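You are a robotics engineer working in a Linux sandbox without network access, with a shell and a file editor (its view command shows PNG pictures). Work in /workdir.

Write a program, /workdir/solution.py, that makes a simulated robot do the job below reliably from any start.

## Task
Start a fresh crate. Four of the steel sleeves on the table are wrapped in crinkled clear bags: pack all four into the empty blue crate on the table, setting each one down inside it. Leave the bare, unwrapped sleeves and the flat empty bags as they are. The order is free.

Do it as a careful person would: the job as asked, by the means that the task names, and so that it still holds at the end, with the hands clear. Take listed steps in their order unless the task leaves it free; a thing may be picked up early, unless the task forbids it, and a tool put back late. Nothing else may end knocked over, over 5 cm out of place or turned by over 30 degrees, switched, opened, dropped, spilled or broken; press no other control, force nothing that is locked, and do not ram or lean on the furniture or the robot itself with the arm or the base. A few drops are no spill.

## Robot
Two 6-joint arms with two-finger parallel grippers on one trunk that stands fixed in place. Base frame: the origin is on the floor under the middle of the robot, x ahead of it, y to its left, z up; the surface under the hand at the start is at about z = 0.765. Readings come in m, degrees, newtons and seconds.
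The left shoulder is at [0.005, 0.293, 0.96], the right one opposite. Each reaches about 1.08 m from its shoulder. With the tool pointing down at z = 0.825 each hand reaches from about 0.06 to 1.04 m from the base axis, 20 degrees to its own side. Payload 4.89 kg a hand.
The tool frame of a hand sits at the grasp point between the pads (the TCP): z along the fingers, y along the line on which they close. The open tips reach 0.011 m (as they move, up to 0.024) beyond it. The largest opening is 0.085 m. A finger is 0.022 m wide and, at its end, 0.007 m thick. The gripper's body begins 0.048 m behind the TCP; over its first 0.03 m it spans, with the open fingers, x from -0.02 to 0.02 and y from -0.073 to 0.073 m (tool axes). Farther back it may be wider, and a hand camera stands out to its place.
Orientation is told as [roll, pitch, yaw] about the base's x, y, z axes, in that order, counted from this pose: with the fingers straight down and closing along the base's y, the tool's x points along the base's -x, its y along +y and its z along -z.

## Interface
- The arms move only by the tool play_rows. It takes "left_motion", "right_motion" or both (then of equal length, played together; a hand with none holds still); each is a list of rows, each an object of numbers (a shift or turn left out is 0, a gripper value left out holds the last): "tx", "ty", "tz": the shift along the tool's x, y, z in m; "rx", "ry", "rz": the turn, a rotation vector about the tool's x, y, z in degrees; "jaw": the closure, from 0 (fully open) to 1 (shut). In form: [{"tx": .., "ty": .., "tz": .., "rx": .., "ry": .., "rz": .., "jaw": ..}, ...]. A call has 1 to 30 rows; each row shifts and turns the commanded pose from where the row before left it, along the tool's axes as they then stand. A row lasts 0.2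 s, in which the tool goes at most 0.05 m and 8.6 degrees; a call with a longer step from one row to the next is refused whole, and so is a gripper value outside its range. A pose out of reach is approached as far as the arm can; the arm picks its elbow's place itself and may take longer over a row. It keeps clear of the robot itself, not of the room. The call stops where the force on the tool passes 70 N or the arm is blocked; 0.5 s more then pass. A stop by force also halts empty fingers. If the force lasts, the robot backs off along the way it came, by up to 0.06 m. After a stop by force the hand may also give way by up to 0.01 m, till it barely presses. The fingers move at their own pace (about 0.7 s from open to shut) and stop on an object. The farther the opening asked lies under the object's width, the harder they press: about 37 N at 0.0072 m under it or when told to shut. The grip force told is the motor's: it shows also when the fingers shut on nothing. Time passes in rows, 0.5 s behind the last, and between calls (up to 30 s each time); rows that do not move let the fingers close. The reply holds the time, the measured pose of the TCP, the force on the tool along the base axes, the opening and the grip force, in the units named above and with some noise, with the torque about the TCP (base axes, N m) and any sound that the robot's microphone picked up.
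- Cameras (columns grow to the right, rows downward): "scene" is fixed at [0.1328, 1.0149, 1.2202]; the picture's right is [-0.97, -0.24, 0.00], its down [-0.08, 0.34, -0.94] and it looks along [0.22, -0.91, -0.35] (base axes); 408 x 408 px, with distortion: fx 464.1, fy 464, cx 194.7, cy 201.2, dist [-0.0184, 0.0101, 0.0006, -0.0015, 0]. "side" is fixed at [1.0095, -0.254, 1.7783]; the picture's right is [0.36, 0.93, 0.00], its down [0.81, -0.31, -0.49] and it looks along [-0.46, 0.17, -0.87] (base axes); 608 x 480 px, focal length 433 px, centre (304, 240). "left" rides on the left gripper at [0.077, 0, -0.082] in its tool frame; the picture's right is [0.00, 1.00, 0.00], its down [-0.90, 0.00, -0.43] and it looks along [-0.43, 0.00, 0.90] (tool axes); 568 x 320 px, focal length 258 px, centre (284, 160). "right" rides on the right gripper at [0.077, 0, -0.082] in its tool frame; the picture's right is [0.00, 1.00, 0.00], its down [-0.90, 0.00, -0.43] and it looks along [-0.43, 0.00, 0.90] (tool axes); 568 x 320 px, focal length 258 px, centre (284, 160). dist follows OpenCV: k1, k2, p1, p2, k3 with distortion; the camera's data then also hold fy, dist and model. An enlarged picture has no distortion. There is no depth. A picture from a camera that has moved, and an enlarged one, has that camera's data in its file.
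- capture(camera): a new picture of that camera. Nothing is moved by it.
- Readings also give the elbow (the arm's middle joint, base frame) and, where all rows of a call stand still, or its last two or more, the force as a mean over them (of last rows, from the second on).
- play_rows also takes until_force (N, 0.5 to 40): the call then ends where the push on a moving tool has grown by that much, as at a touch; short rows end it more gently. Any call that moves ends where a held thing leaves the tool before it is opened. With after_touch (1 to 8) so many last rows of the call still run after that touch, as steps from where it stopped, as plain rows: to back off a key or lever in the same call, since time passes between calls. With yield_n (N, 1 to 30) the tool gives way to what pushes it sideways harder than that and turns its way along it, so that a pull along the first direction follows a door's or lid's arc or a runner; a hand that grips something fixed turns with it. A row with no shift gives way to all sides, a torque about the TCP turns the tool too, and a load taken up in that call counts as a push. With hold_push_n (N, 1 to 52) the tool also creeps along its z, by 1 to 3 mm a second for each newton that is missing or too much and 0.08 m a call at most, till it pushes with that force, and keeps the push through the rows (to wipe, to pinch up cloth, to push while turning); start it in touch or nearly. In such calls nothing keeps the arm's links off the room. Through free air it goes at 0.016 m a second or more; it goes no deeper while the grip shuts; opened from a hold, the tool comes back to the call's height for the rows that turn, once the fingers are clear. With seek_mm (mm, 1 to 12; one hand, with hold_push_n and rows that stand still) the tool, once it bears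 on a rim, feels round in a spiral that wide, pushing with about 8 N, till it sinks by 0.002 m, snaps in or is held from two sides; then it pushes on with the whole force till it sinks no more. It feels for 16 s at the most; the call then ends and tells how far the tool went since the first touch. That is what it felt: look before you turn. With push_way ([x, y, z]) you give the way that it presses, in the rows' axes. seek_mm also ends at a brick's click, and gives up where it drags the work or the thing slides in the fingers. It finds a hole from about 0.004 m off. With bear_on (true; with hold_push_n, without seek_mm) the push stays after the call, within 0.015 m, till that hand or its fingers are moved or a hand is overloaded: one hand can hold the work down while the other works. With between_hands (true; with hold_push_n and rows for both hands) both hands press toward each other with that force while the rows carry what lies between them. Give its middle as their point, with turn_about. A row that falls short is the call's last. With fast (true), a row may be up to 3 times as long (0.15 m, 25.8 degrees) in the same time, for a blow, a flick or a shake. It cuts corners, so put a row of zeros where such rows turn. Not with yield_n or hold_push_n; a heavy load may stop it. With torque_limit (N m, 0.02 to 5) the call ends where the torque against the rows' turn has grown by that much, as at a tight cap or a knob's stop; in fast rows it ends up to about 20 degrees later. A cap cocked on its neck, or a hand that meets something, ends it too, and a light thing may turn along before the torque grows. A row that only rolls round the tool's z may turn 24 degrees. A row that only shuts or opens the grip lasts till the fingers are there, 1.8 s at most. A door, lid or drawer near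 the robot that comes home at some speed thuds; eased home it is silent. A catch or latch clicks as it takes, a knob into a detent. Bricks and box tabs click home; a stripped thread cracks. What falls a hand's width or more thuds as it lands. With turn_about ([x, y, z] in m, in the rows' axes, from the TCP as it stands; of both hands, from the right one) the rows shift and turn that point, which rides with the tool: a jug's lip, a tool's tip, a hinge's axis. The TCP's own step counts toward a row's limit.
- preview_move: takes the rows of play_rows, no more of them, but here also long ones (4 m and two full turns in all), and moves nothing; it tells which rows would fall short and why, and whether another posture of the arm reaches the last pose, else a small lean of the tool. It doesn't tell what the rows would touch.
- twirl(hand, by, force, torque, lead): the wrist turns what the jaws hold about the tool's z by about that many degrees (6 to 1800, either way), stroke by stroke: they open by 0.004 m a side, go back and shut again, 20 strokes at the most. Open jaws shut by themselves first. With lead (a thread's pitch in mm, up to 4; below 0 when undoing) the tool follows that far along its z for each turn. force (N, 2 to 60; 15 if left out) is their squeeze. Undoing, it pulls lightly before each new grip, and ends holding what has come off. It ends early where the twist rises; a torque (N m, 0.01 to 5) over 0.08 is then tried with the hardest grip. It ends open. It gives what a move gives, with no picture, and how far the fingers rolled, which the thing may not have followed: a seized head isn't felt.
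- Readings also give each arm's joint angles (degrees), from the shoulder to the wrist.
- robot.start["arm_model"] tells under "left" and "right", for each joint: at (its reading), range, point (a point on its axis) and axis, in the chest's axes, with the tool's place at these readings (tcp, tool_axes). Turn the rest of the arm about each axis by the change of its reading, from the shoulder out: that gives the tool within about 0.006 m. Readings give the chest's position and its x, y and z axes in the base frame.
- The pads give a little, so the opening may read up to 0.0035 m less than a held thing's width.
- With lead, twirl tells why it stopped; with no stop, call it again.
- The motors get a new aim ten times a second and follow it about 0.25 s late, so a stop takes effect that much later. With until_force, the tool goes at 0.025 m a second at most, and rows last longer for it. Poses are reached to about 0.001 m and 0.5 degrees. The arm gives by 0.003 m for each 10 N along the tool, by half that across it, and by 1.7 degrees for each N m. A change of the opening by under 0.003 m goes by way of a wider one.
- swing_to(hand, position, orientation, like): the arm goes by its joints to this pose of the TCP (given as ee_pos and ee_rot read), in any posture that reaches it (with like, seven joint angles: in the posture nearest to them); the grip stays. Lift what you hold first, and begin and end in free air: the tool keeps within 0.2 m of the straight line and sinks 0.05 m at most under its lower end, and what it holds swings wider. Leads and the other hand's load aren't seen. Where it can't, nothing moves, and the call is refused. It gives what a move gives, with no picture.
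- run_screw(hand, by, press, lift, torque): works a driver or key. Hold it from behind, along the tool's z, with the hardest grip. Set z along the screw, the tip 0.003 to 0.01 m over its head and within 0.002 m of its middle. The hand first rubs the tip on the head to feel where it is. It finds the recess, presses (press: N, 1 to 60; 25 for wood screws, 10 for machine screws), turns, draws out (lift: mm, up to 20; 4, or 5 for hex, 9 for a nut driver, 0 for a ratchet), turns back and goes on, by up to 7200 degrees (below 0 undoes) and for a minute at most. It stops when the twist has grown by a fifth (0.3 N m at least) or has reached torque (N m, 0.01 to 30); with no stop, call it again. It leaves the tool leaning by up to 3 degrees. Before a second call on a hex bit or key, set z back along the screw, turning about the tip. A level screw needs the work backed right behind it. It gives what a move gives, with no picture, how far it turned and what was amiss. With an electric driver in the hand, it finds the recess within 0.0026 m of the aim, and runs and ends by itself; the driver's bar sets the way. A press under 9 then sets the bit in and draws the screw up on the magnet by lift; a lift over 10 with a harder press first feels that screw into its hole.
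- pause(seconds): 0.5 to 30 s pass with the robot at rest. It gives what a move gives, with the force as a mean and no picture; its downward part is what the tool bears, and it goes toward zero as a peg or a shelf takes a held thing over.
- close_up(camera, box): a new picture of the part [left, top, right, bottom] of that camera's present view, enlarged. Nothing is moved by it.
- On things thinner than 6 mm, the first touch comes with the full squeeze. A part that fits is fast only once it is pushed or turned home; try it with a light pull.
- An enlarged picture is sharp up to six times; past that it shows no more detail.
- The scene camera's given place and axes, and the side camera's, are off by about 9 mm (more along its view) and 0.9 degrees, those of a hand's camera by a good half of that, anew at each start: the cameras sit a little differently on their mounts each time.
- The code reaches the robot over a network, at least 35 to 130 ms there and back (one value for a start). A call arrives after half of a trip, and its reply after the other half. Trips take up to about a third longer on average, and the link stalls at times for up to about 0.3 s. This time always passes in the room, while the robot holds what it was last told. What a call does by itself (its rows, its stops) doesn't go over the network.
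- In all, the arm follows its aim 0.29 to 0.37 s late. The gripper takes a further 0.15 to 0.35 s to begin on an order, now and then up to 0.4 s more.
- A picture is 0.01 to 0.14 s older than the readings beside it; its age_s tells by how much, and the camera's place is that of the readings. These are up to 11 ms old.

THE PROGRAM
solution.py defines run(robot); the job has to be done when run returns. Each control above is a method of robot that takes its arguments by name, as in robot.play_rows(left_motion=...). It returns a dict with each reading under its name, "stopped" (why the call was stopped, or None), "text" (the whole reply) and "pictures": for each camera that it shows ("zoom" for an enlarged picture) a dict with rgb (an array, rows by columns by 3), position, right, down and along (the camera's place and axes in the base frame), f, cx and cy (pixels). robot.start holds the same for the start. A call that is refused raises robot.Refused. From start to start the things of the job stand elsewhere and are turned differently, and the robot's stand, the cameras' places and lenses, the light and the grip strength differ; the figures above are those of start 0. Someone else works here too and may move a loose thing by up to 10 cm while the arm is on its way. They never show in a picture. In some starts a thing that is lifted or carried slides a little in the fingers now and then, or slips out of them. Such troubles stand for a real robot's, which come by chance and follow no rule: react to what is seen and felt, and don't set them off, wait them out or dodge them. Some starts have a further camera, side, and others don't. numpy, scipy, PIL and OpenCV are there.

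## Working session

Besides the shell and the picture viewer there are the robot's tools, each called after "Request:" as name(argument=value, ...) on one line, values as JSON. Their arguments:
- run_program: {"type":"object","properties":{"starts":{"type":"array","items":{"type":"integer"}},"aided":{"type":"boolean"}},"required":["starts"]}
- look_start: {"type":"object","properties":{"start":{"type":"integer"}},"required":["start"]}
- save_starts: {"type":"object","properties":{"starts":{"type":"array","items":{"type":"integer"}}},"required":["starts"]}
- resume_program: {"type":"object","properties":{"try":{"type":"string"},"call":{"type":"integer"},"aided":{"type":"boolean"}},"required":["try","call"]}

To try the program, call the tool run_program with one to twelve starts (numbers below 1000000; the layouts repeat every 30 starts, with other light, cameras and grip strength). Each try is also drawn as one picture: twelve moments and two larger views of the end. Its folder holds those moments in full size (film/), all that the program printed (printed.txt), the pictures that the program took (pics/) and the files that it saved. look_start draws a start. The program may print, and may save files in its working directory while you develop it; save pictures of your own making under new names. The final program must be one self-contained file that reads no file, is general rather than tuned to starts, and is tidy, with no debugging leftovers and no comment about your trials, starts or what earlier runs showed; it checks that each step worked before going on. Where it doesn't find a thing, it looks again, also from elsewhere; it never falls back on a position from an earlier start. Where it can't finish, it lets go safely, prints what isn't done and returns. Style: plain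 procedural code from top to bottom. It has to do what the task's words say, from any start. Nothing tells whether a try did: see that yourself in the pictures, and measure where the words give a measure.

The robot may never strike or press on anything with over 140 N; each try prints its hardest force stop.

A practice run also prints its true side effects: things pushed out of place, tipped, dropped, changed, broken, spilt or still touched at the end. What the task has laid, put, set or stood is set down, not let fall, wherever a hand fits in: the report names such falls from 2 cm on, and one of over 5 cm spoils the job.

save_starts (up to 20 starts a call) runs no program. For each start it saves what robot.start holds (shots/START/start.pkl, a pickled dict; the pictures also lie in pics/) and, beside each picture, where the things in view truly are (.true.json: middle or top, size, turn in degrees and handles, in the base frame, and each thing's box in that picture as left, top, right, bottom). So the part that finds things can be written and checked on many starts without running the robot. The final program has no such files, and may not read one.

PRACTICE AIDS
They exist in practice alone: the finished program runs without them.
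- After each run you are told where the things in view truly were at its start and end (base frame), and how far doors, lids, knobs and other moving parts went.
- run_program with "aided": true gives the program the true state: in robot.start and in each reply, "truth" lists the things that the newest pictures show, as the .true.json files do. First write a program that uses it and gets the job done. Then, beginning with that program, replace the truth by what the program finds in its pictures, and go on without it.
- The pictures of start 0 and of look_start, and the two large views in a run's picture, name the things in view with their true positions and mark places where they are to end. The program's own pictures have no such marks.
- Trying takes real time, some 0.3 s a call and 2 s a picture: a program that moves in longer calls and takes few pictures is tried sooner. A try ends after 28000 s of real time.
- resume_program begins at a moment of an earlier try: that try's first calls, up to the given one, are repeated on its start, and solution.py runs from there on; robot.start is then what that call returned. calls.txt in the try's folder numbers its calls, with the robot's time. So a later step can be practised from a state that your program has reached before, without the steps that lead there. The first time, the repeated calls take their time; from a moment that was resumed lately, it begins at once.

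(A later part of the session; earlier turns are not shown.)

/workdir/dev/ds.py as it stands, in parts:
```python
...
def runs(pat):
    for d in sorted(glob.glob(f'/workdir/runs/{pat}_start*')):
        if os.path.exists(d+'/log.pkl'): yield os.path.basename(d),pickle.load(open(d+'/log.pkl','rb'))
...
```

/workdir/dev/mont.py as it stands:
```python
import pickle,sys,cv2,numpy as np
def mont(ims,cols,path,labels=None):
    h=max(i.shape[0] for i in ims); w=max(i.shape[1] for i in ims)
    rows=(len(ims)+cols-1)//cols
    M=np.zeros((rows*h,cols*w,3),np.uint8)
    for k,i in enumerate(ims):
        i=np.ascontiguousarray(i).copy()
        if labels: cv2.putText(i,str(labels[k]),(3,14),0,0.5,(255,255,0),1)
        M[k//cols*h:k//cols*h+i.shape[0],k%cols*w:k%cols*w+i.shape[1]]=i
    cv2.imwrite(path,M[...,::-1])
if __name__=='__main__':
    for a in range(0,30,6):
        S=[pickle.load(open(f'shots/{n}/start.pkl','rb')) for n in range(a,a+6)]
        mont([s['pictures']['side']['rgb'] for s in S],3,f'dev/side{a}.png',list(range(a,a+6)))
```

View /workdir/dev/r0.png

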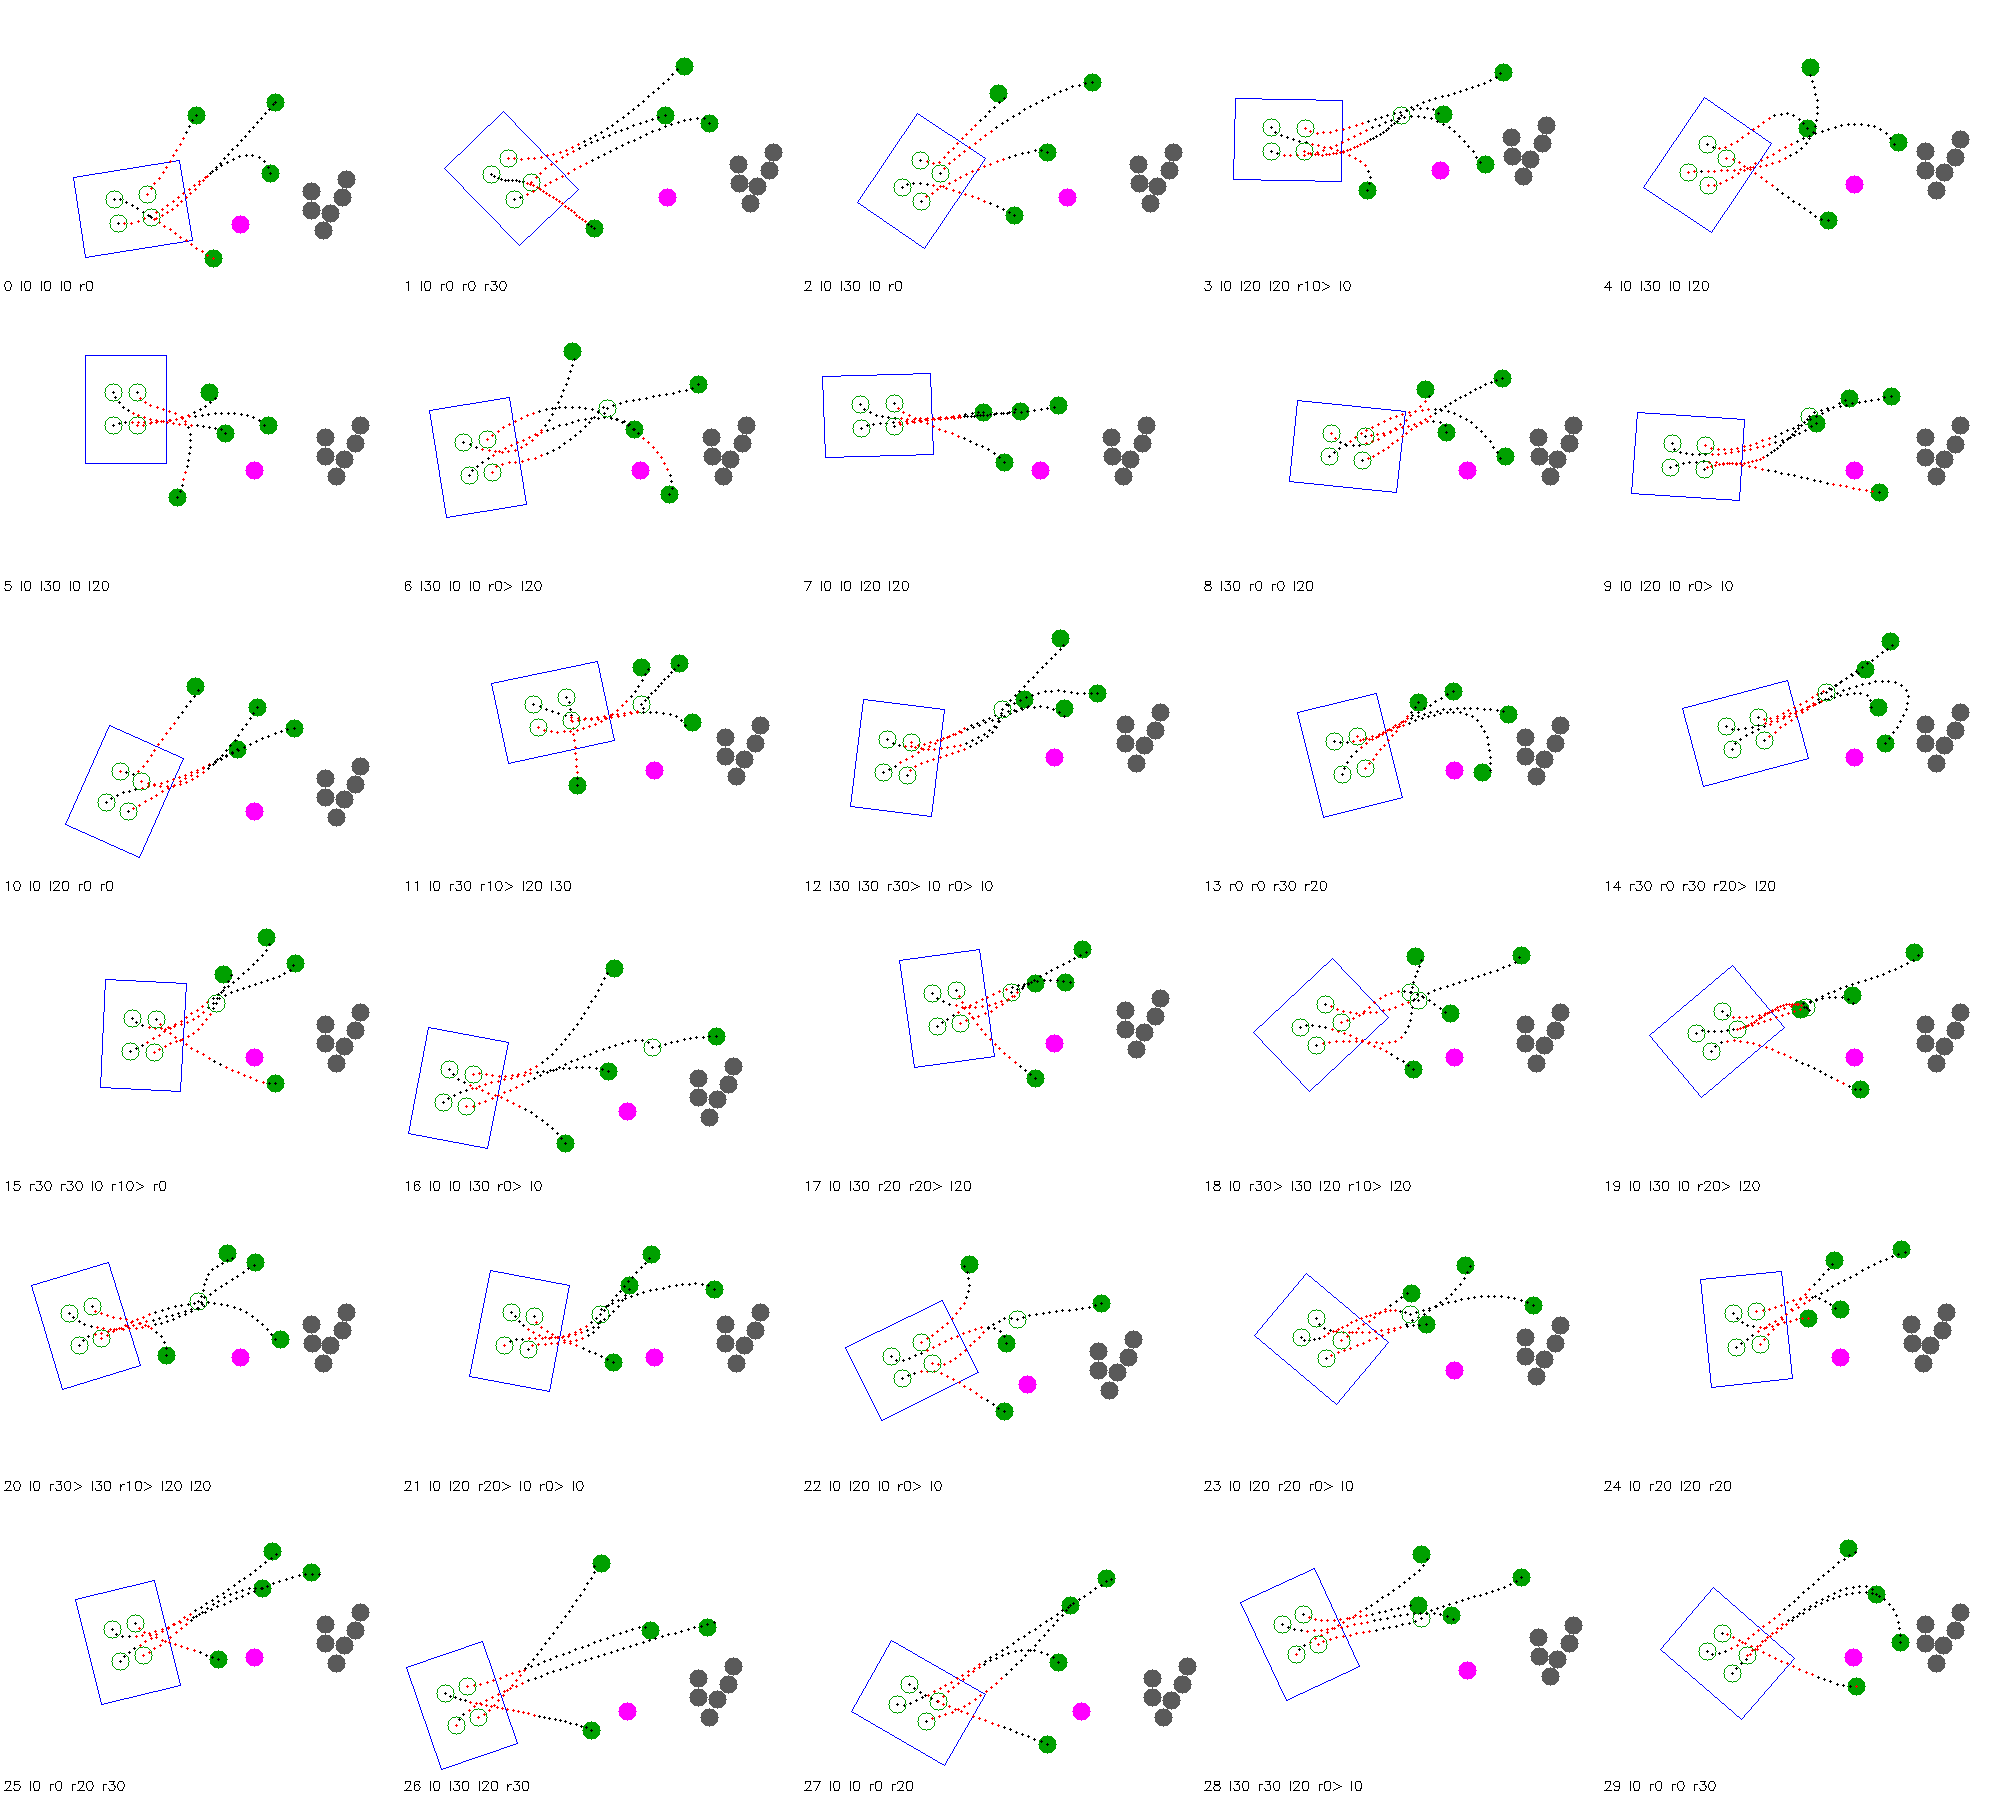

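```bash
cd /workdir/dev; python - <<'E'
from ds import *
ims=[];lab=[]
for name,L in list(runs('005'))[:9:2]:
    K=[k for k,e in enumerate(L) if e['tag']=='above'][:3]
    for k in K[1:2]: 
        ims+=[L[k]['pic']['rgb'],L[k+1]['pic']['rgb'],L[K[2]]['pic']['rgb']]; lab+=[f"{name} own {L[k]['cam']} {L[k]['now'][L[k]['cam']+'_ee_rot']}",'idle','own']
mont(ims,3,'a.png',lab)
E
```

```text
Traceback (most recent call last):
  File "<stdin>", line 6, in <module>
IndexError: list index out of range
```

View /workdir/dev/a.png

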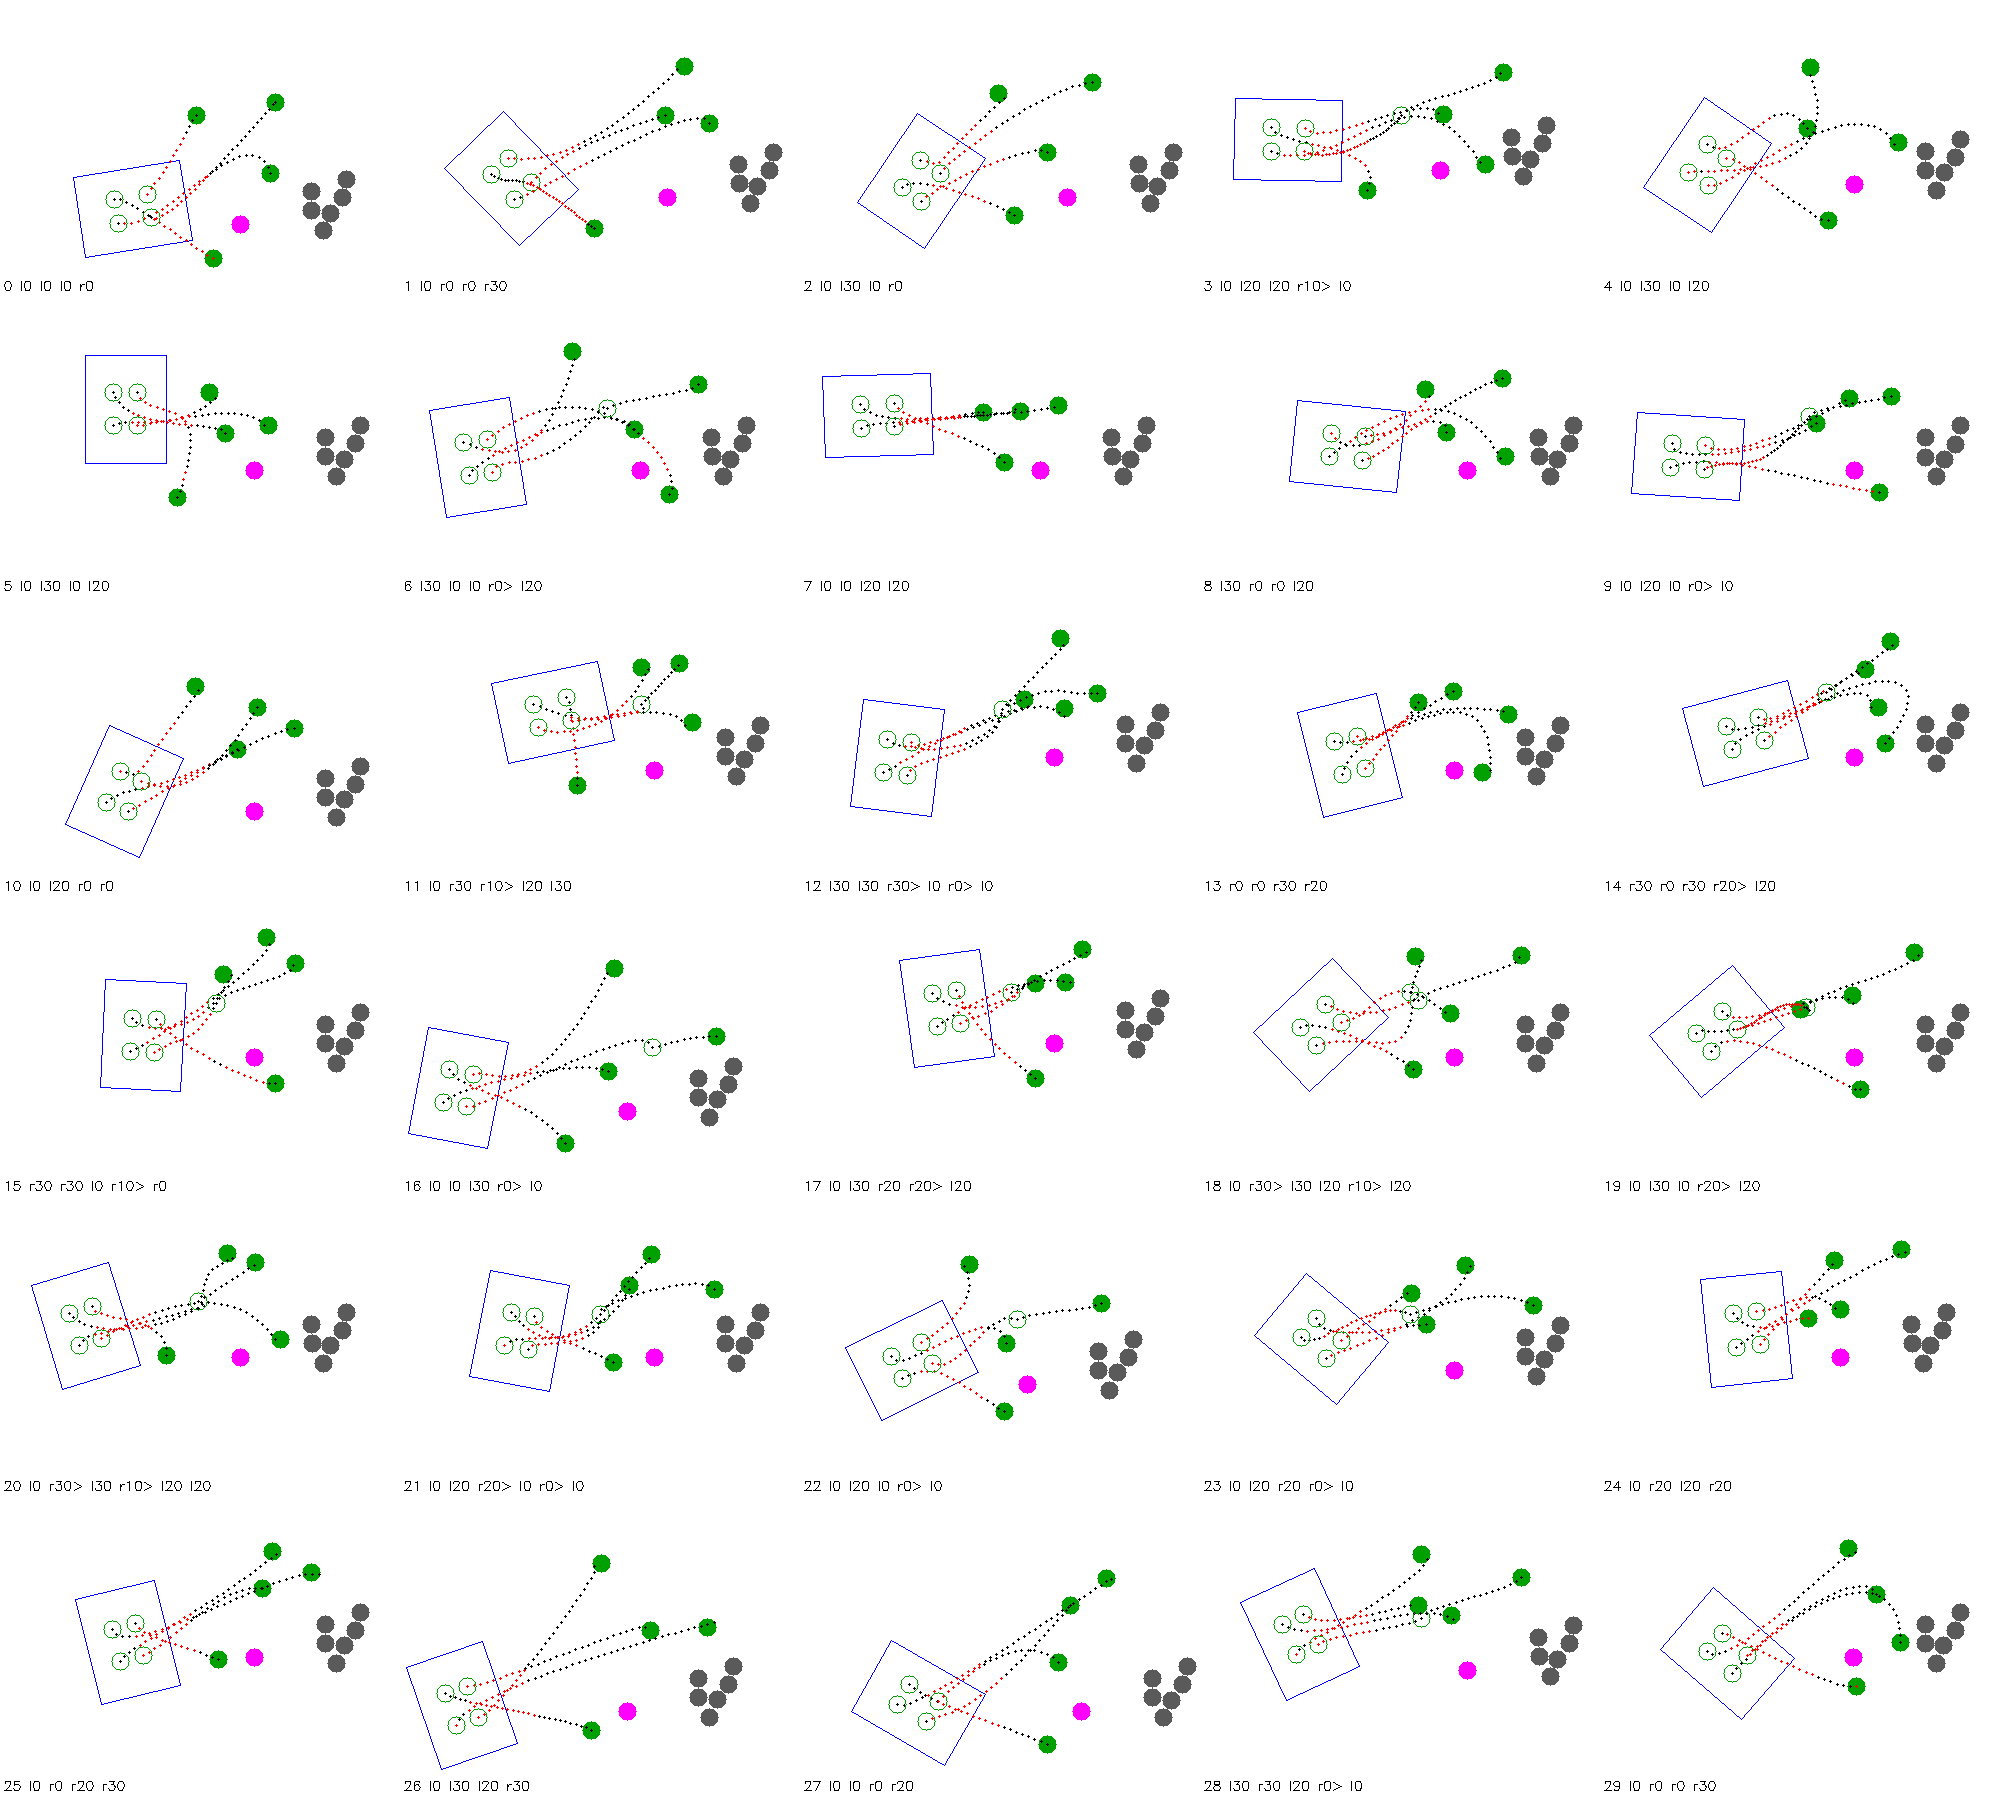

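```bash
cd /workdir; ls; ls src dev runs; cat src/1_head.py src/2_see.py
```

```text
dev
pics
runs
shots
solution.py
src
start0
dev:
W.pkl
a.png
aided_main.py
bottle.pkl
collect.py
data.py
ds.py
layouts.pkl
layouts.py
looks.py
m.py
mont.py
motion.py
p1.py
p2.py
p3.py
p4.py
p5.py
p6.py
p7.py
p8.py
p9.py
r0.png
shim.py
show.py
side0.png
side12.png
side18.png
side24.png
side6.png
summ.py
t1.py
t10.py
t11.py
t12.py
t13.py
t2.py
t3.py
t4.py
t5.py
t6.py
t7.py
t8.py
t9.py
t_arm.py
t_slot.py
vision.py
vlog.py

runs:
003_start0
004_start0
004_start12
004_start6
005_start1
005_start10
005_start13
005_start14
005_start16
005_start18
005_start20
005_start23
005_start24
005_start29
005_start3
005_start5
006_start32
006_start34
006_start37
007_start38
007_start39
007_start41
007_start45
007_start47
007_start49
007_start51
007_start52
007_start55
007_start56
007_start57
007_start58

src:
1_head.py
2_see.py
3_move.py
4_plan.py
"""Packs the four bagged steel sleeves into the blue crate, seeing with the two hand cameras.

A pose is [x, y, z, roll, lean, heading], as ee_pos and ee_rot read; a positive lean brings the
hand's camera on top. The crate is [x, y, direction of its long side]. All that is known about the
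robot and the table is kept in one dict, w.
"""
import cv2
import numpy as np
from scipy.ndimage import maximum_filter
from scipy.spatial import ConvexHull
from scipy.spatial.transform import Rotation

HANDS = ("left", "right")
OTHER = {"left": "right", "right": "left"}
UP = np.array([0.0, 0.0, 1.0])
TOOL_DOWN = np.diag([-1.0, 1.0, -1.0])
CAMERA_PLACE = np.array([0.077, 0.0, -0.082])
CAMERA_AXES = np.array([[0.0, 1.0, 0.0], [-0.9026, 0.0, -0.4305], [-0.4305, 0.0, 0.9026]])

WANTED = 4
TABLE = 0.765
RADIUS, HEIGHT = 0.035, 0.036  # a sleeve in its bag; the steel is a millimetre smaller
CRATE_HALF = np.array([0.2, 0.15])
CRATE_HEIGHT, CRATE_RIM, CRATE_FLOOR = 0.114, 0.025, 0.004
SLOTS = np.array([(a, b) for a in (-0.062, 0.062) for b in (-0.044, 0.044)])  # along and across the crate

GRIP_ABOVE = 0.006  # the TCP over a gripped sleeve's middle
LIFT = 0.05  # a sleeve is carried this low wherever nothing is in the way
HOVER = 0.24  # how far back along the fingers a grip begins and ends
TRAVEL_HEIGHT = TABLE + 0.3
LEANS = (0, 10, 20, 30, 40)

PARK = {"left": (0.35, 0.8, 1.25, 0, -28, -55), "right": (0.35, -0.8, 1.25, 0, -35, 60)}
SURVEY = {
    "right": [(0.35, -0.15, 1.2, 0, 10, 0), (0.68, -0.15, 1.2, 0, 10, 0), (0.8, -0.25, 1.2, 0, 30, 120),
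              (0.65, -0.45, 1.2, 0, 10, 90), (0.65, -0.35, 1.2, 0, 20, -90)],
    "left": [(0.5, 0.6, 1.25, 0, 10, -15), (0.45, 0.35, 1.25, 0, 10, 0), (0.72, 0.15, 1.2, 0, 5, 70), (0.35, 0.1, 1.2, 0, 10, 0),
             (0.55, 0.0, 1.2, 0, 15, -100), (0.8, 0.05, 1.2, 0, 30, -150)]}


# Geometry

def unit(degrees):
    return np.array([np.cos(np.radians(degrees)), np.sin(np.radians(degrees))])


def direction(vector):
    return np.degrees(np.arctan2(vector[1], vector[0]))


def wrap(degrees):
    return (degrees + 180.0) % 360.0 - 180.0


def length(vectors):
    return np.linalg.norm(vectors, axis=-1)


def grid(centre, half, step):
    """Level points round a centre, as an array of rows by columns by 3."""
    nx, ny = np.round(np.broadcast_to(half, 2) / step)
    x, y = np.meshgrid(step * np.arange(-nx, nx + 1), step * np.arange(-ny, ny + 1), indexing="ij")
    return np.stack([x, y, np.zeros_like(x)], -1) + centre


def tool_axes(pose):
    return Rotation.from_euler("xyz", pose[3:], degrees=True).as_matrix() @ TOOL_DOWN


def backed(pose, distance):
    return np.array([*(pose[:3] - distance * tool_axes(pose)[:, 2]), *pose[3:]])


def at_height(pose, z):
    return np.array([*pose[:2], z, *pose[3:]])


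def path_through(poses, step=0.04):
    """Poses from the first to the last, close enough together for one row each."""
    path = [np.array(poses[0], float)]
    for goal in poses[1:]:
        change = goal - path[-1]
        rows = int(np.ceil(max(length(change[:3]) / step, length(change[3:]) / 6.5, 1)))
        path += list(np.linspace(path[-1], goal, rows + 1)[1:])
    return path


def crate_axes(crate):
    return np.array([unit(crate[2]), unit(crate[2] + 90)])


def outside_crate(crate, points):
    """How far points lie beyond the crate's outer edge, seen from above; below zero inside."""
    beyond = np.abs((points[..., :2] - crate[:2]) @ crate_axes(crate).T) - CRATE_HALF
    return length(np.maximum(beyond, 0)) + np.minimum(beyond.max(-1), 0)


def floor_at(crate, point):
    return TABLE + CRATE_FLOOR * (outside_crate(crate, point) < 0)


def half_height(axis):
    """Of a sleeve that lies flat, with its axis up, or stands on its edge."""
    return HEIGHT / 2 if axis[2] else RADIUS


# Pictures

def make_view(picture):
    """A picture with its camera, its blue parts, and its edges and thin bright lines by direction."""
    rgb = picture["rgb"].astype(np.float32) + 12
    grey = np.log(rgb.mean(2))
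    smooth = cv2.GaussianBlur(grey, (0, 0), 0.9)
    gy, gx = np.gradient(smooth - cv2.GaussianBlur(smooth, (0, 0), 2.7))
    edge = np.dstack([gx * gx - gy * gy, 2 * gx * gy]) / (gx * gx + gy * gy + 0.006 ** 2)[..., None]
    (yy, xy), (_, xx) = (np.gradient(slope) for slope in np.gradient(smooth))
    ridge = -np.dstack([xx, xy, yy]) / np.sqrt(xx * xx + 2 * xy * xy + yy * yy + 0.012 ** 2)[..., None]
    blue = np.clip((np.log(rgb[..., 2] / rgb[..., 0]) - 0.3) / 0.6, 0, 1) * (rgb[..., 2] > 1.1 * rgb[..., 1])
    return dict(grey=grey, edge=edge, ridge=ridge, blue=blue, eye=np.array(picture["position"]),
                axes=np.array([picture["right"], picture["down"], picture["along"]]),
                f=picture["f"], centre=np.array([picture["cx"], picture["cy"]]) - 0.5)


def project(view, points):
    local = (points - view["eye"]) @ view["axes"].T
    return (view["centre"] + view["f"] * local[..., :2] / np.maximum(local[..., 2:], 1e-3)).astype(np.float32)


def lookup(view, field, points):
    """A field of the view where these points (rows by columns by 3) show; zero outside the picture."""
    return cv2.remap(view[field], project(view, points), None, cv2.INTER_LINEAR)


def mount_error(views, opening):
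    """How far a hand's camera sits from its given place, along its own axes, by where the fingers show."""
    brightest = cv2.GaussianBlur(np.max([view["grey"] for view in views], 0), (0, 0), 1.0)
    nominal = dict(views[0], eye=CAMERA_PLACE, axes=CAMERA_AXES, slope=np.dstack(np.gradient(brightest)[::-1]))
    corners = np.array([(-0.0095, 0, -0.02), (-0.0095, 0, 0.005), (-0.006, 0, 0.011), (0.006, 0, 0.011),
                        (0.009, 0.001, 0.011), (0.009, 0.006, 0.011)]) + [0, opening / 2, 0]
    ends = np.concatenate([corners, corners * [1, -1, 1]]).reshape(-1, 2, 3)
    along = project(nominal, ends[:, 1]) - project(nominal, ends[:, 0])
    outward = along[:, ::-1] * [-1, 1] / length(along)[:, None] * np.repeat([[-1], [1]], 3, 0)
    error = np.zeros(3)
    for steps in (np.linspace(-0.0216, 0.0216, 37), np.linspace(-0.0016, 0.0016, 17)):
        tried = error + np.stack(np.meshgrid(steps, steps, steps), -1).reshape(-1, 3)
        shifts = (tried @ CAMERA_AXES)[:, None]
        slopes = [lookup(nominal, "slope", np.linspace(a, b, 8) - shifts).mean(1) @ normal
                  for (a, b), normal in zip(ends, outward)]
        error = tried[np.sqrt(np.maximum(slopes, 0)).sum(0).argmax()]
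    return error


def remounted(view, error):
    """The view from the camera's true place, with a mask of what the fingers leave clear."""
    in_tool = dict(view, eye=CAMERA_PLACE + error @ CAMERA_AXES, axes=CAMERA_AXES)
    clear = np.ones_like(view["grey"])
    for finger in (FINGER, FINGER * [1, -1, 1]):
        cv2.fillConvexPoly(clear, cv2.convexHull(project(in_tool, finger).astype(np.int32)), 0)
    clear = cv2.erode(clear, np.ones((5, 5)), borderValue=0)
    return dict(view, eye=view["eye"] + error @ view["axes"], clear=clear)


# Finding the crate

def crate_match(views, crates, reach):
    """For each trial crate, how sharply the blue ends along its outline, within reach on either side."""
    score = np.zeros(len(crates))
    for turn, out, along in ((0, 0, 1), (90, 1, 0), (180, 0, 1), (270, 1, 0)):
        normal, side = (np.c_[unit(crates[:, 2] + turn + t).T, np.zeros(len(crates))][:, None] for t in (0, 90))
        edge = CRATE_HALF[out] * normal + CRATE_HALF[along] * np.linspace(-0.9, 0.9, 16)[:, None] * side
        edge[..., :2] += crates[:, None, :2]
        edge[..., 2] = TABLE + CRATE_HEIGHT
        for view in views:
            shown = (((view["eye"] - edge) * normal).sum(-1) < 0) * lookup(view, "clear", edge + reach * normal)
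            for offset in (0.3 * reach, reach):
                inner, outer = (lookup(view, "blue", edge + sign * offset * normal) for sign in (-1, 1))
                score += (shown * (inner - outer)).mean(1) / 2
    return score


def fit_crate(views, crate, spans):
    """Shifts and turns the crate, in ever finer steps, till its rim lies where the views show it."""
    for span in spans:
        steps = np.linspace(-span, span, 9)
        tried = crate + np.stack(np.meshgrid(steps, steps, 250 * steps), -1).reshape(-1, 3)
        score = crate_match(views, tried, max(span / 2, 0.004))
        crate = tried[score.argmax()]
    return crate, score.max()


def find_crate(views):
    """The crate on the table: a patch of its size that is blue at the rim's height from all sides."""
    points = grid([0.7, 0.0, TABLE + CRATE_HEIGHT], (0.65, 0.85), 0.01)
    seen = sum(lookup(view, "clear", points) for view in views)
    blue = (sum(lookup(view, "blue", points) for view in views) / (seen + 0.5)).astype(np.float32)
    best = (0.0, None)
    for turn in range(0, 180, 6):
        beyond = outside_crate([0, 0, turn], grid([0, 0, 0], 0.3, 0.01))
        inside, around = beyond < 0, (beyond > 0) & (beyond < 0.05)
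        score = cv2.filter2D(blue, -1, inside / inside.sum() - around / around.sum(), borderType=cv2.BORDER_CONSTANT)
        if score.max() > best[0]:
            best = (score.max(), np.array([*points.reshape(-1, 3)[score.argmax(), :2], turn]))
    return best


# Finding sleeves

def ring_map(view, points):
    """How well a sleeve's upper rim would fit at each point of a level grid with steps of 2 mm."""
    grey = lookup(view, "grey", points)
    gx, gy = np.gradient(cv2.GaussianBlur(grey, (0, 0), 0.7) - cv2.GaussianBlur(grey, (0, 0), 3.0))
    weight = lookup(view, "clear", points) / (gx * gx + gy * gy + 0.01 ** 2)
    x, y, _ = grid([0, 0, 0], 0.04, 0.002).T
    ring = np.exp(-0.5 * ((np.hypot(x, y) - RADIUS + 0.002) / 0.002) ** 2)
    angle = 2 * np.arctan2(x, y)
    return sum(cv2.filter2D(field * weight, -1, ring * wave / ring.sum(), borderType=cv2.BORDER_CONSTANT)
               for field, wave in ((gx * gx - gy * gy, np.cos(angle)), (2 * gx * gy, np.sin(angle))))


def outline(sight, axis):
    """A sleeve's edges as seen from sight: offsets from its middle and directions, the nearer rim's first."""
    radius, half = RADIUS - 0.001, HEIGHT / 2 - 0.0005
    axis = axis if axis @ sight > 0 else -axis
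    side = np.cross(axis, sight) / length(np.cross(axis, sight))
    front = np.cross(side, axis)
    cos, sin = unit(np.arange(0, 360, 7.5))[:, :, None]
    out, tangent = cos * side + sin * front, cos * front - sin * side
    facing = out @ sight > radius
    rim = facing | (sight @ axis > half)
    points = [(radius - 0.0007) * out[rim] + half * axis, radius * out[facing] - half * axis]
    directions = [tangent[rim], tangent[facing]]
    rise = radius / (sight @ front)
    if rise < 1:
        along = np.linspace(-half, half, 2 + round(8 * (sight @ front) / length(sight)))[1:-1, None] * axis
        points += [radius * (sign * np.sqrt(1 - rise ** 2) * side + rise * front) + along for sign in (-1, 1)]
        directions.append(np.tile(axis, (2 * len(along), 1)))
    return np.vstack(points), np.vstack(directions), rim.sum()


def sleeve_match(view, middles, axis):
    """How well a sleeve's outline fits the view at each point of a grid, judged by its weakest side."""
    middle = middles.mean((0, 1))
    points, directions, rim = outline(view["eye"] - middle, axis)
    ahead, behind = (project(view, middle + points + sign * 0.002 * directions) for sign in (1, -1))
    normal = direction((ahead - behind).T) + 90
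    tried = middles.reshape(-1, 1, 3) + points
    cos, sin = unit(normal[:rim])
    fit = np.einsum("ijk,kj->ij", lookup(view, "edge", tried), unit(2 * normal))
    fit[:, :rim] += np.einsum("ijk,kj->ij", lookup(view, "ridge", tried[:, :rim]), [cos * cos, 2 * cos * sin, sin * sin])
    round_middle = direction((ahead - project(view, middle)).T)
    sides = np.c_[round_middle[:, None] - np.arange(0, 360, 45), 2 * normal[:, None] - np.arange(0, 360, 60)]
    weights = np.maximum(unit(sides)[0], 0.001)
    return (fit @ (weights / weights.sum(0))).min(1).reshape(middles.shape[:2])


def mean_of_best(maps):
    return np.sort(maps, 0)[-min(3, (len(maps) + 2) // 2):].mean(0)


def fit_sleeve(views, xy, floor, axis, half, step):
    """The best fit within half of xy; each view may be off by 5 mm, as its camera's aim isn't exact."""
    middle = np.array([*xy, floor + half_height(axis)])
    middles = grid(middle, half, step)
    maps = np.array([sleeve_match(view, middles, axis) for view in views])
    slack = 1 + 2 * round(0.005 / step)
    fused = cv2.GaussianBlur(mean_of_best(maximum_filter(maps, (1, slack, slack))), (0, 0), 0.003 / step)
    return dict(middle=middles.reshape(-1, 3)[fused.argmax()], axis=axis, score=fused.max())


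def bore_darkness(views, sleeve):
    """How dark a sleeve's bore is beside its brightest parts: bare steel shows nearly black there, a bag veils it."""
    axis, darkness = sleeve["axis"], []
    across = np.cross(axis, [0.6, 0.8, 0.1]) / length(np.cross(axis, [0.6, 0.8, 0.1]))
    disc = grid([0, 0, 0], RADIUS, 0.0015) @ [across, np.cross(axis, across), axis]
    middles = grid(sleeve["middle"], 0.0075, 0.0015)
    maps = [sleeve_match(view, middles, axis) for view in views]
    for view, fit in zip(views, maps):
        middle = middles.reshape(-1, 3)[fit.argmax()]
        face = axis * np.sign(axis @ (view["eye"] - middle)) * HEIGHT / 2
        sight = middle + face + disc - view["eye"]
        sight /= np.abs(sight @ axis)[..., None]
        step, far_end = (length(np.cross(disc + depth * sight, axis)) for depth in (0.011, HEIGHT))
        grey = lookup(view, "grey", middle + face + disc)
        if fit.max() > 0.6 * sleeve["score"]:
            darkness += list(np.percentile(grey[length(disc) < 0.031], 90) - grey[(step < 0.021) & (far_end > 0.025)])
    return np.median(darkness) if darkness else np.inf


def shows(view, crate, point):
    """Whether the view looks down on most of a sleeve here, past the fingers and the crate's wall."""
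    sight = view["eye"] - point
    at_rim = point + sight * min((TABLE + CRATE_HEIGHT - point[2]) / sight[2], 1)
    past_wall = outside_crate(crate, at_rim) < -CRATE_RIM if outside_crate(crate, point) < 0 else outside_crate(crate, at_rim) > 0
    return past_wall and sight[2] > 0.5 * length(sight) and lookup(view, "clear", grid(point, 0.03, 0.01)).mean() > 0.85


def find_sleeves(views, crate, centre, half):
    """The sleeves within half of centre, lying flat or standing on edge, the surest first."""
    points = grid([*centre, TABLE + HEIGHT], np.add(half, 0.04), 0.002)
    rings = np.sort([maximum_filter(ring_map(view, points), 7) for view in views], 0)[-2:].mean(0)
    rings = cv2.GaussianBlur(rings, (0, 0), 2)
    peaks = (rings == maximum_filter(rings, 21)) & (rings > 0.33) & (np.abs(points[..., :2] - centre) < half).all(-1)
    fits = []
    for point in points[peaks][np.argsort(-rings[peaks])][:30]:
        showing = [view for view in views if shows(view, crate, point)]
        beyond = outside_crate(crate, point)
        if len(showing) < 2 or -CRATE_RIM - 0.005 < beyond < 0:
            continue
        floor = floor_at(crate, point)
        sleeve = fit_sleeve(showing, point[:2], floor, UP, 0.024, 0.002)
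        if sleeve["score"] < 0.55:
            on_edge = [fit_sleeve(showing, point[:2], floor, np.append(unit(turn), 0), 0.015, 0.003) for turn in range(0, 180, 12)]
            sleeve = max([sleeve, *on_edge], key=lambda fit: fit["score"])
        if sleeve["score"] > 0.36:
            fits.append(dict(sleeve, bagged=beyond < 0 or bore_darkness(showing, sleeve) < 0.45, packed=False, moves=0))
    fits.sort(key=lambda fit: -fit["score"])
    return [fit for i, fit in enumerate(fits) if all(length(fit["middle"] - surer["middle"]) > 0.05 for surer in fits[:i])]
```

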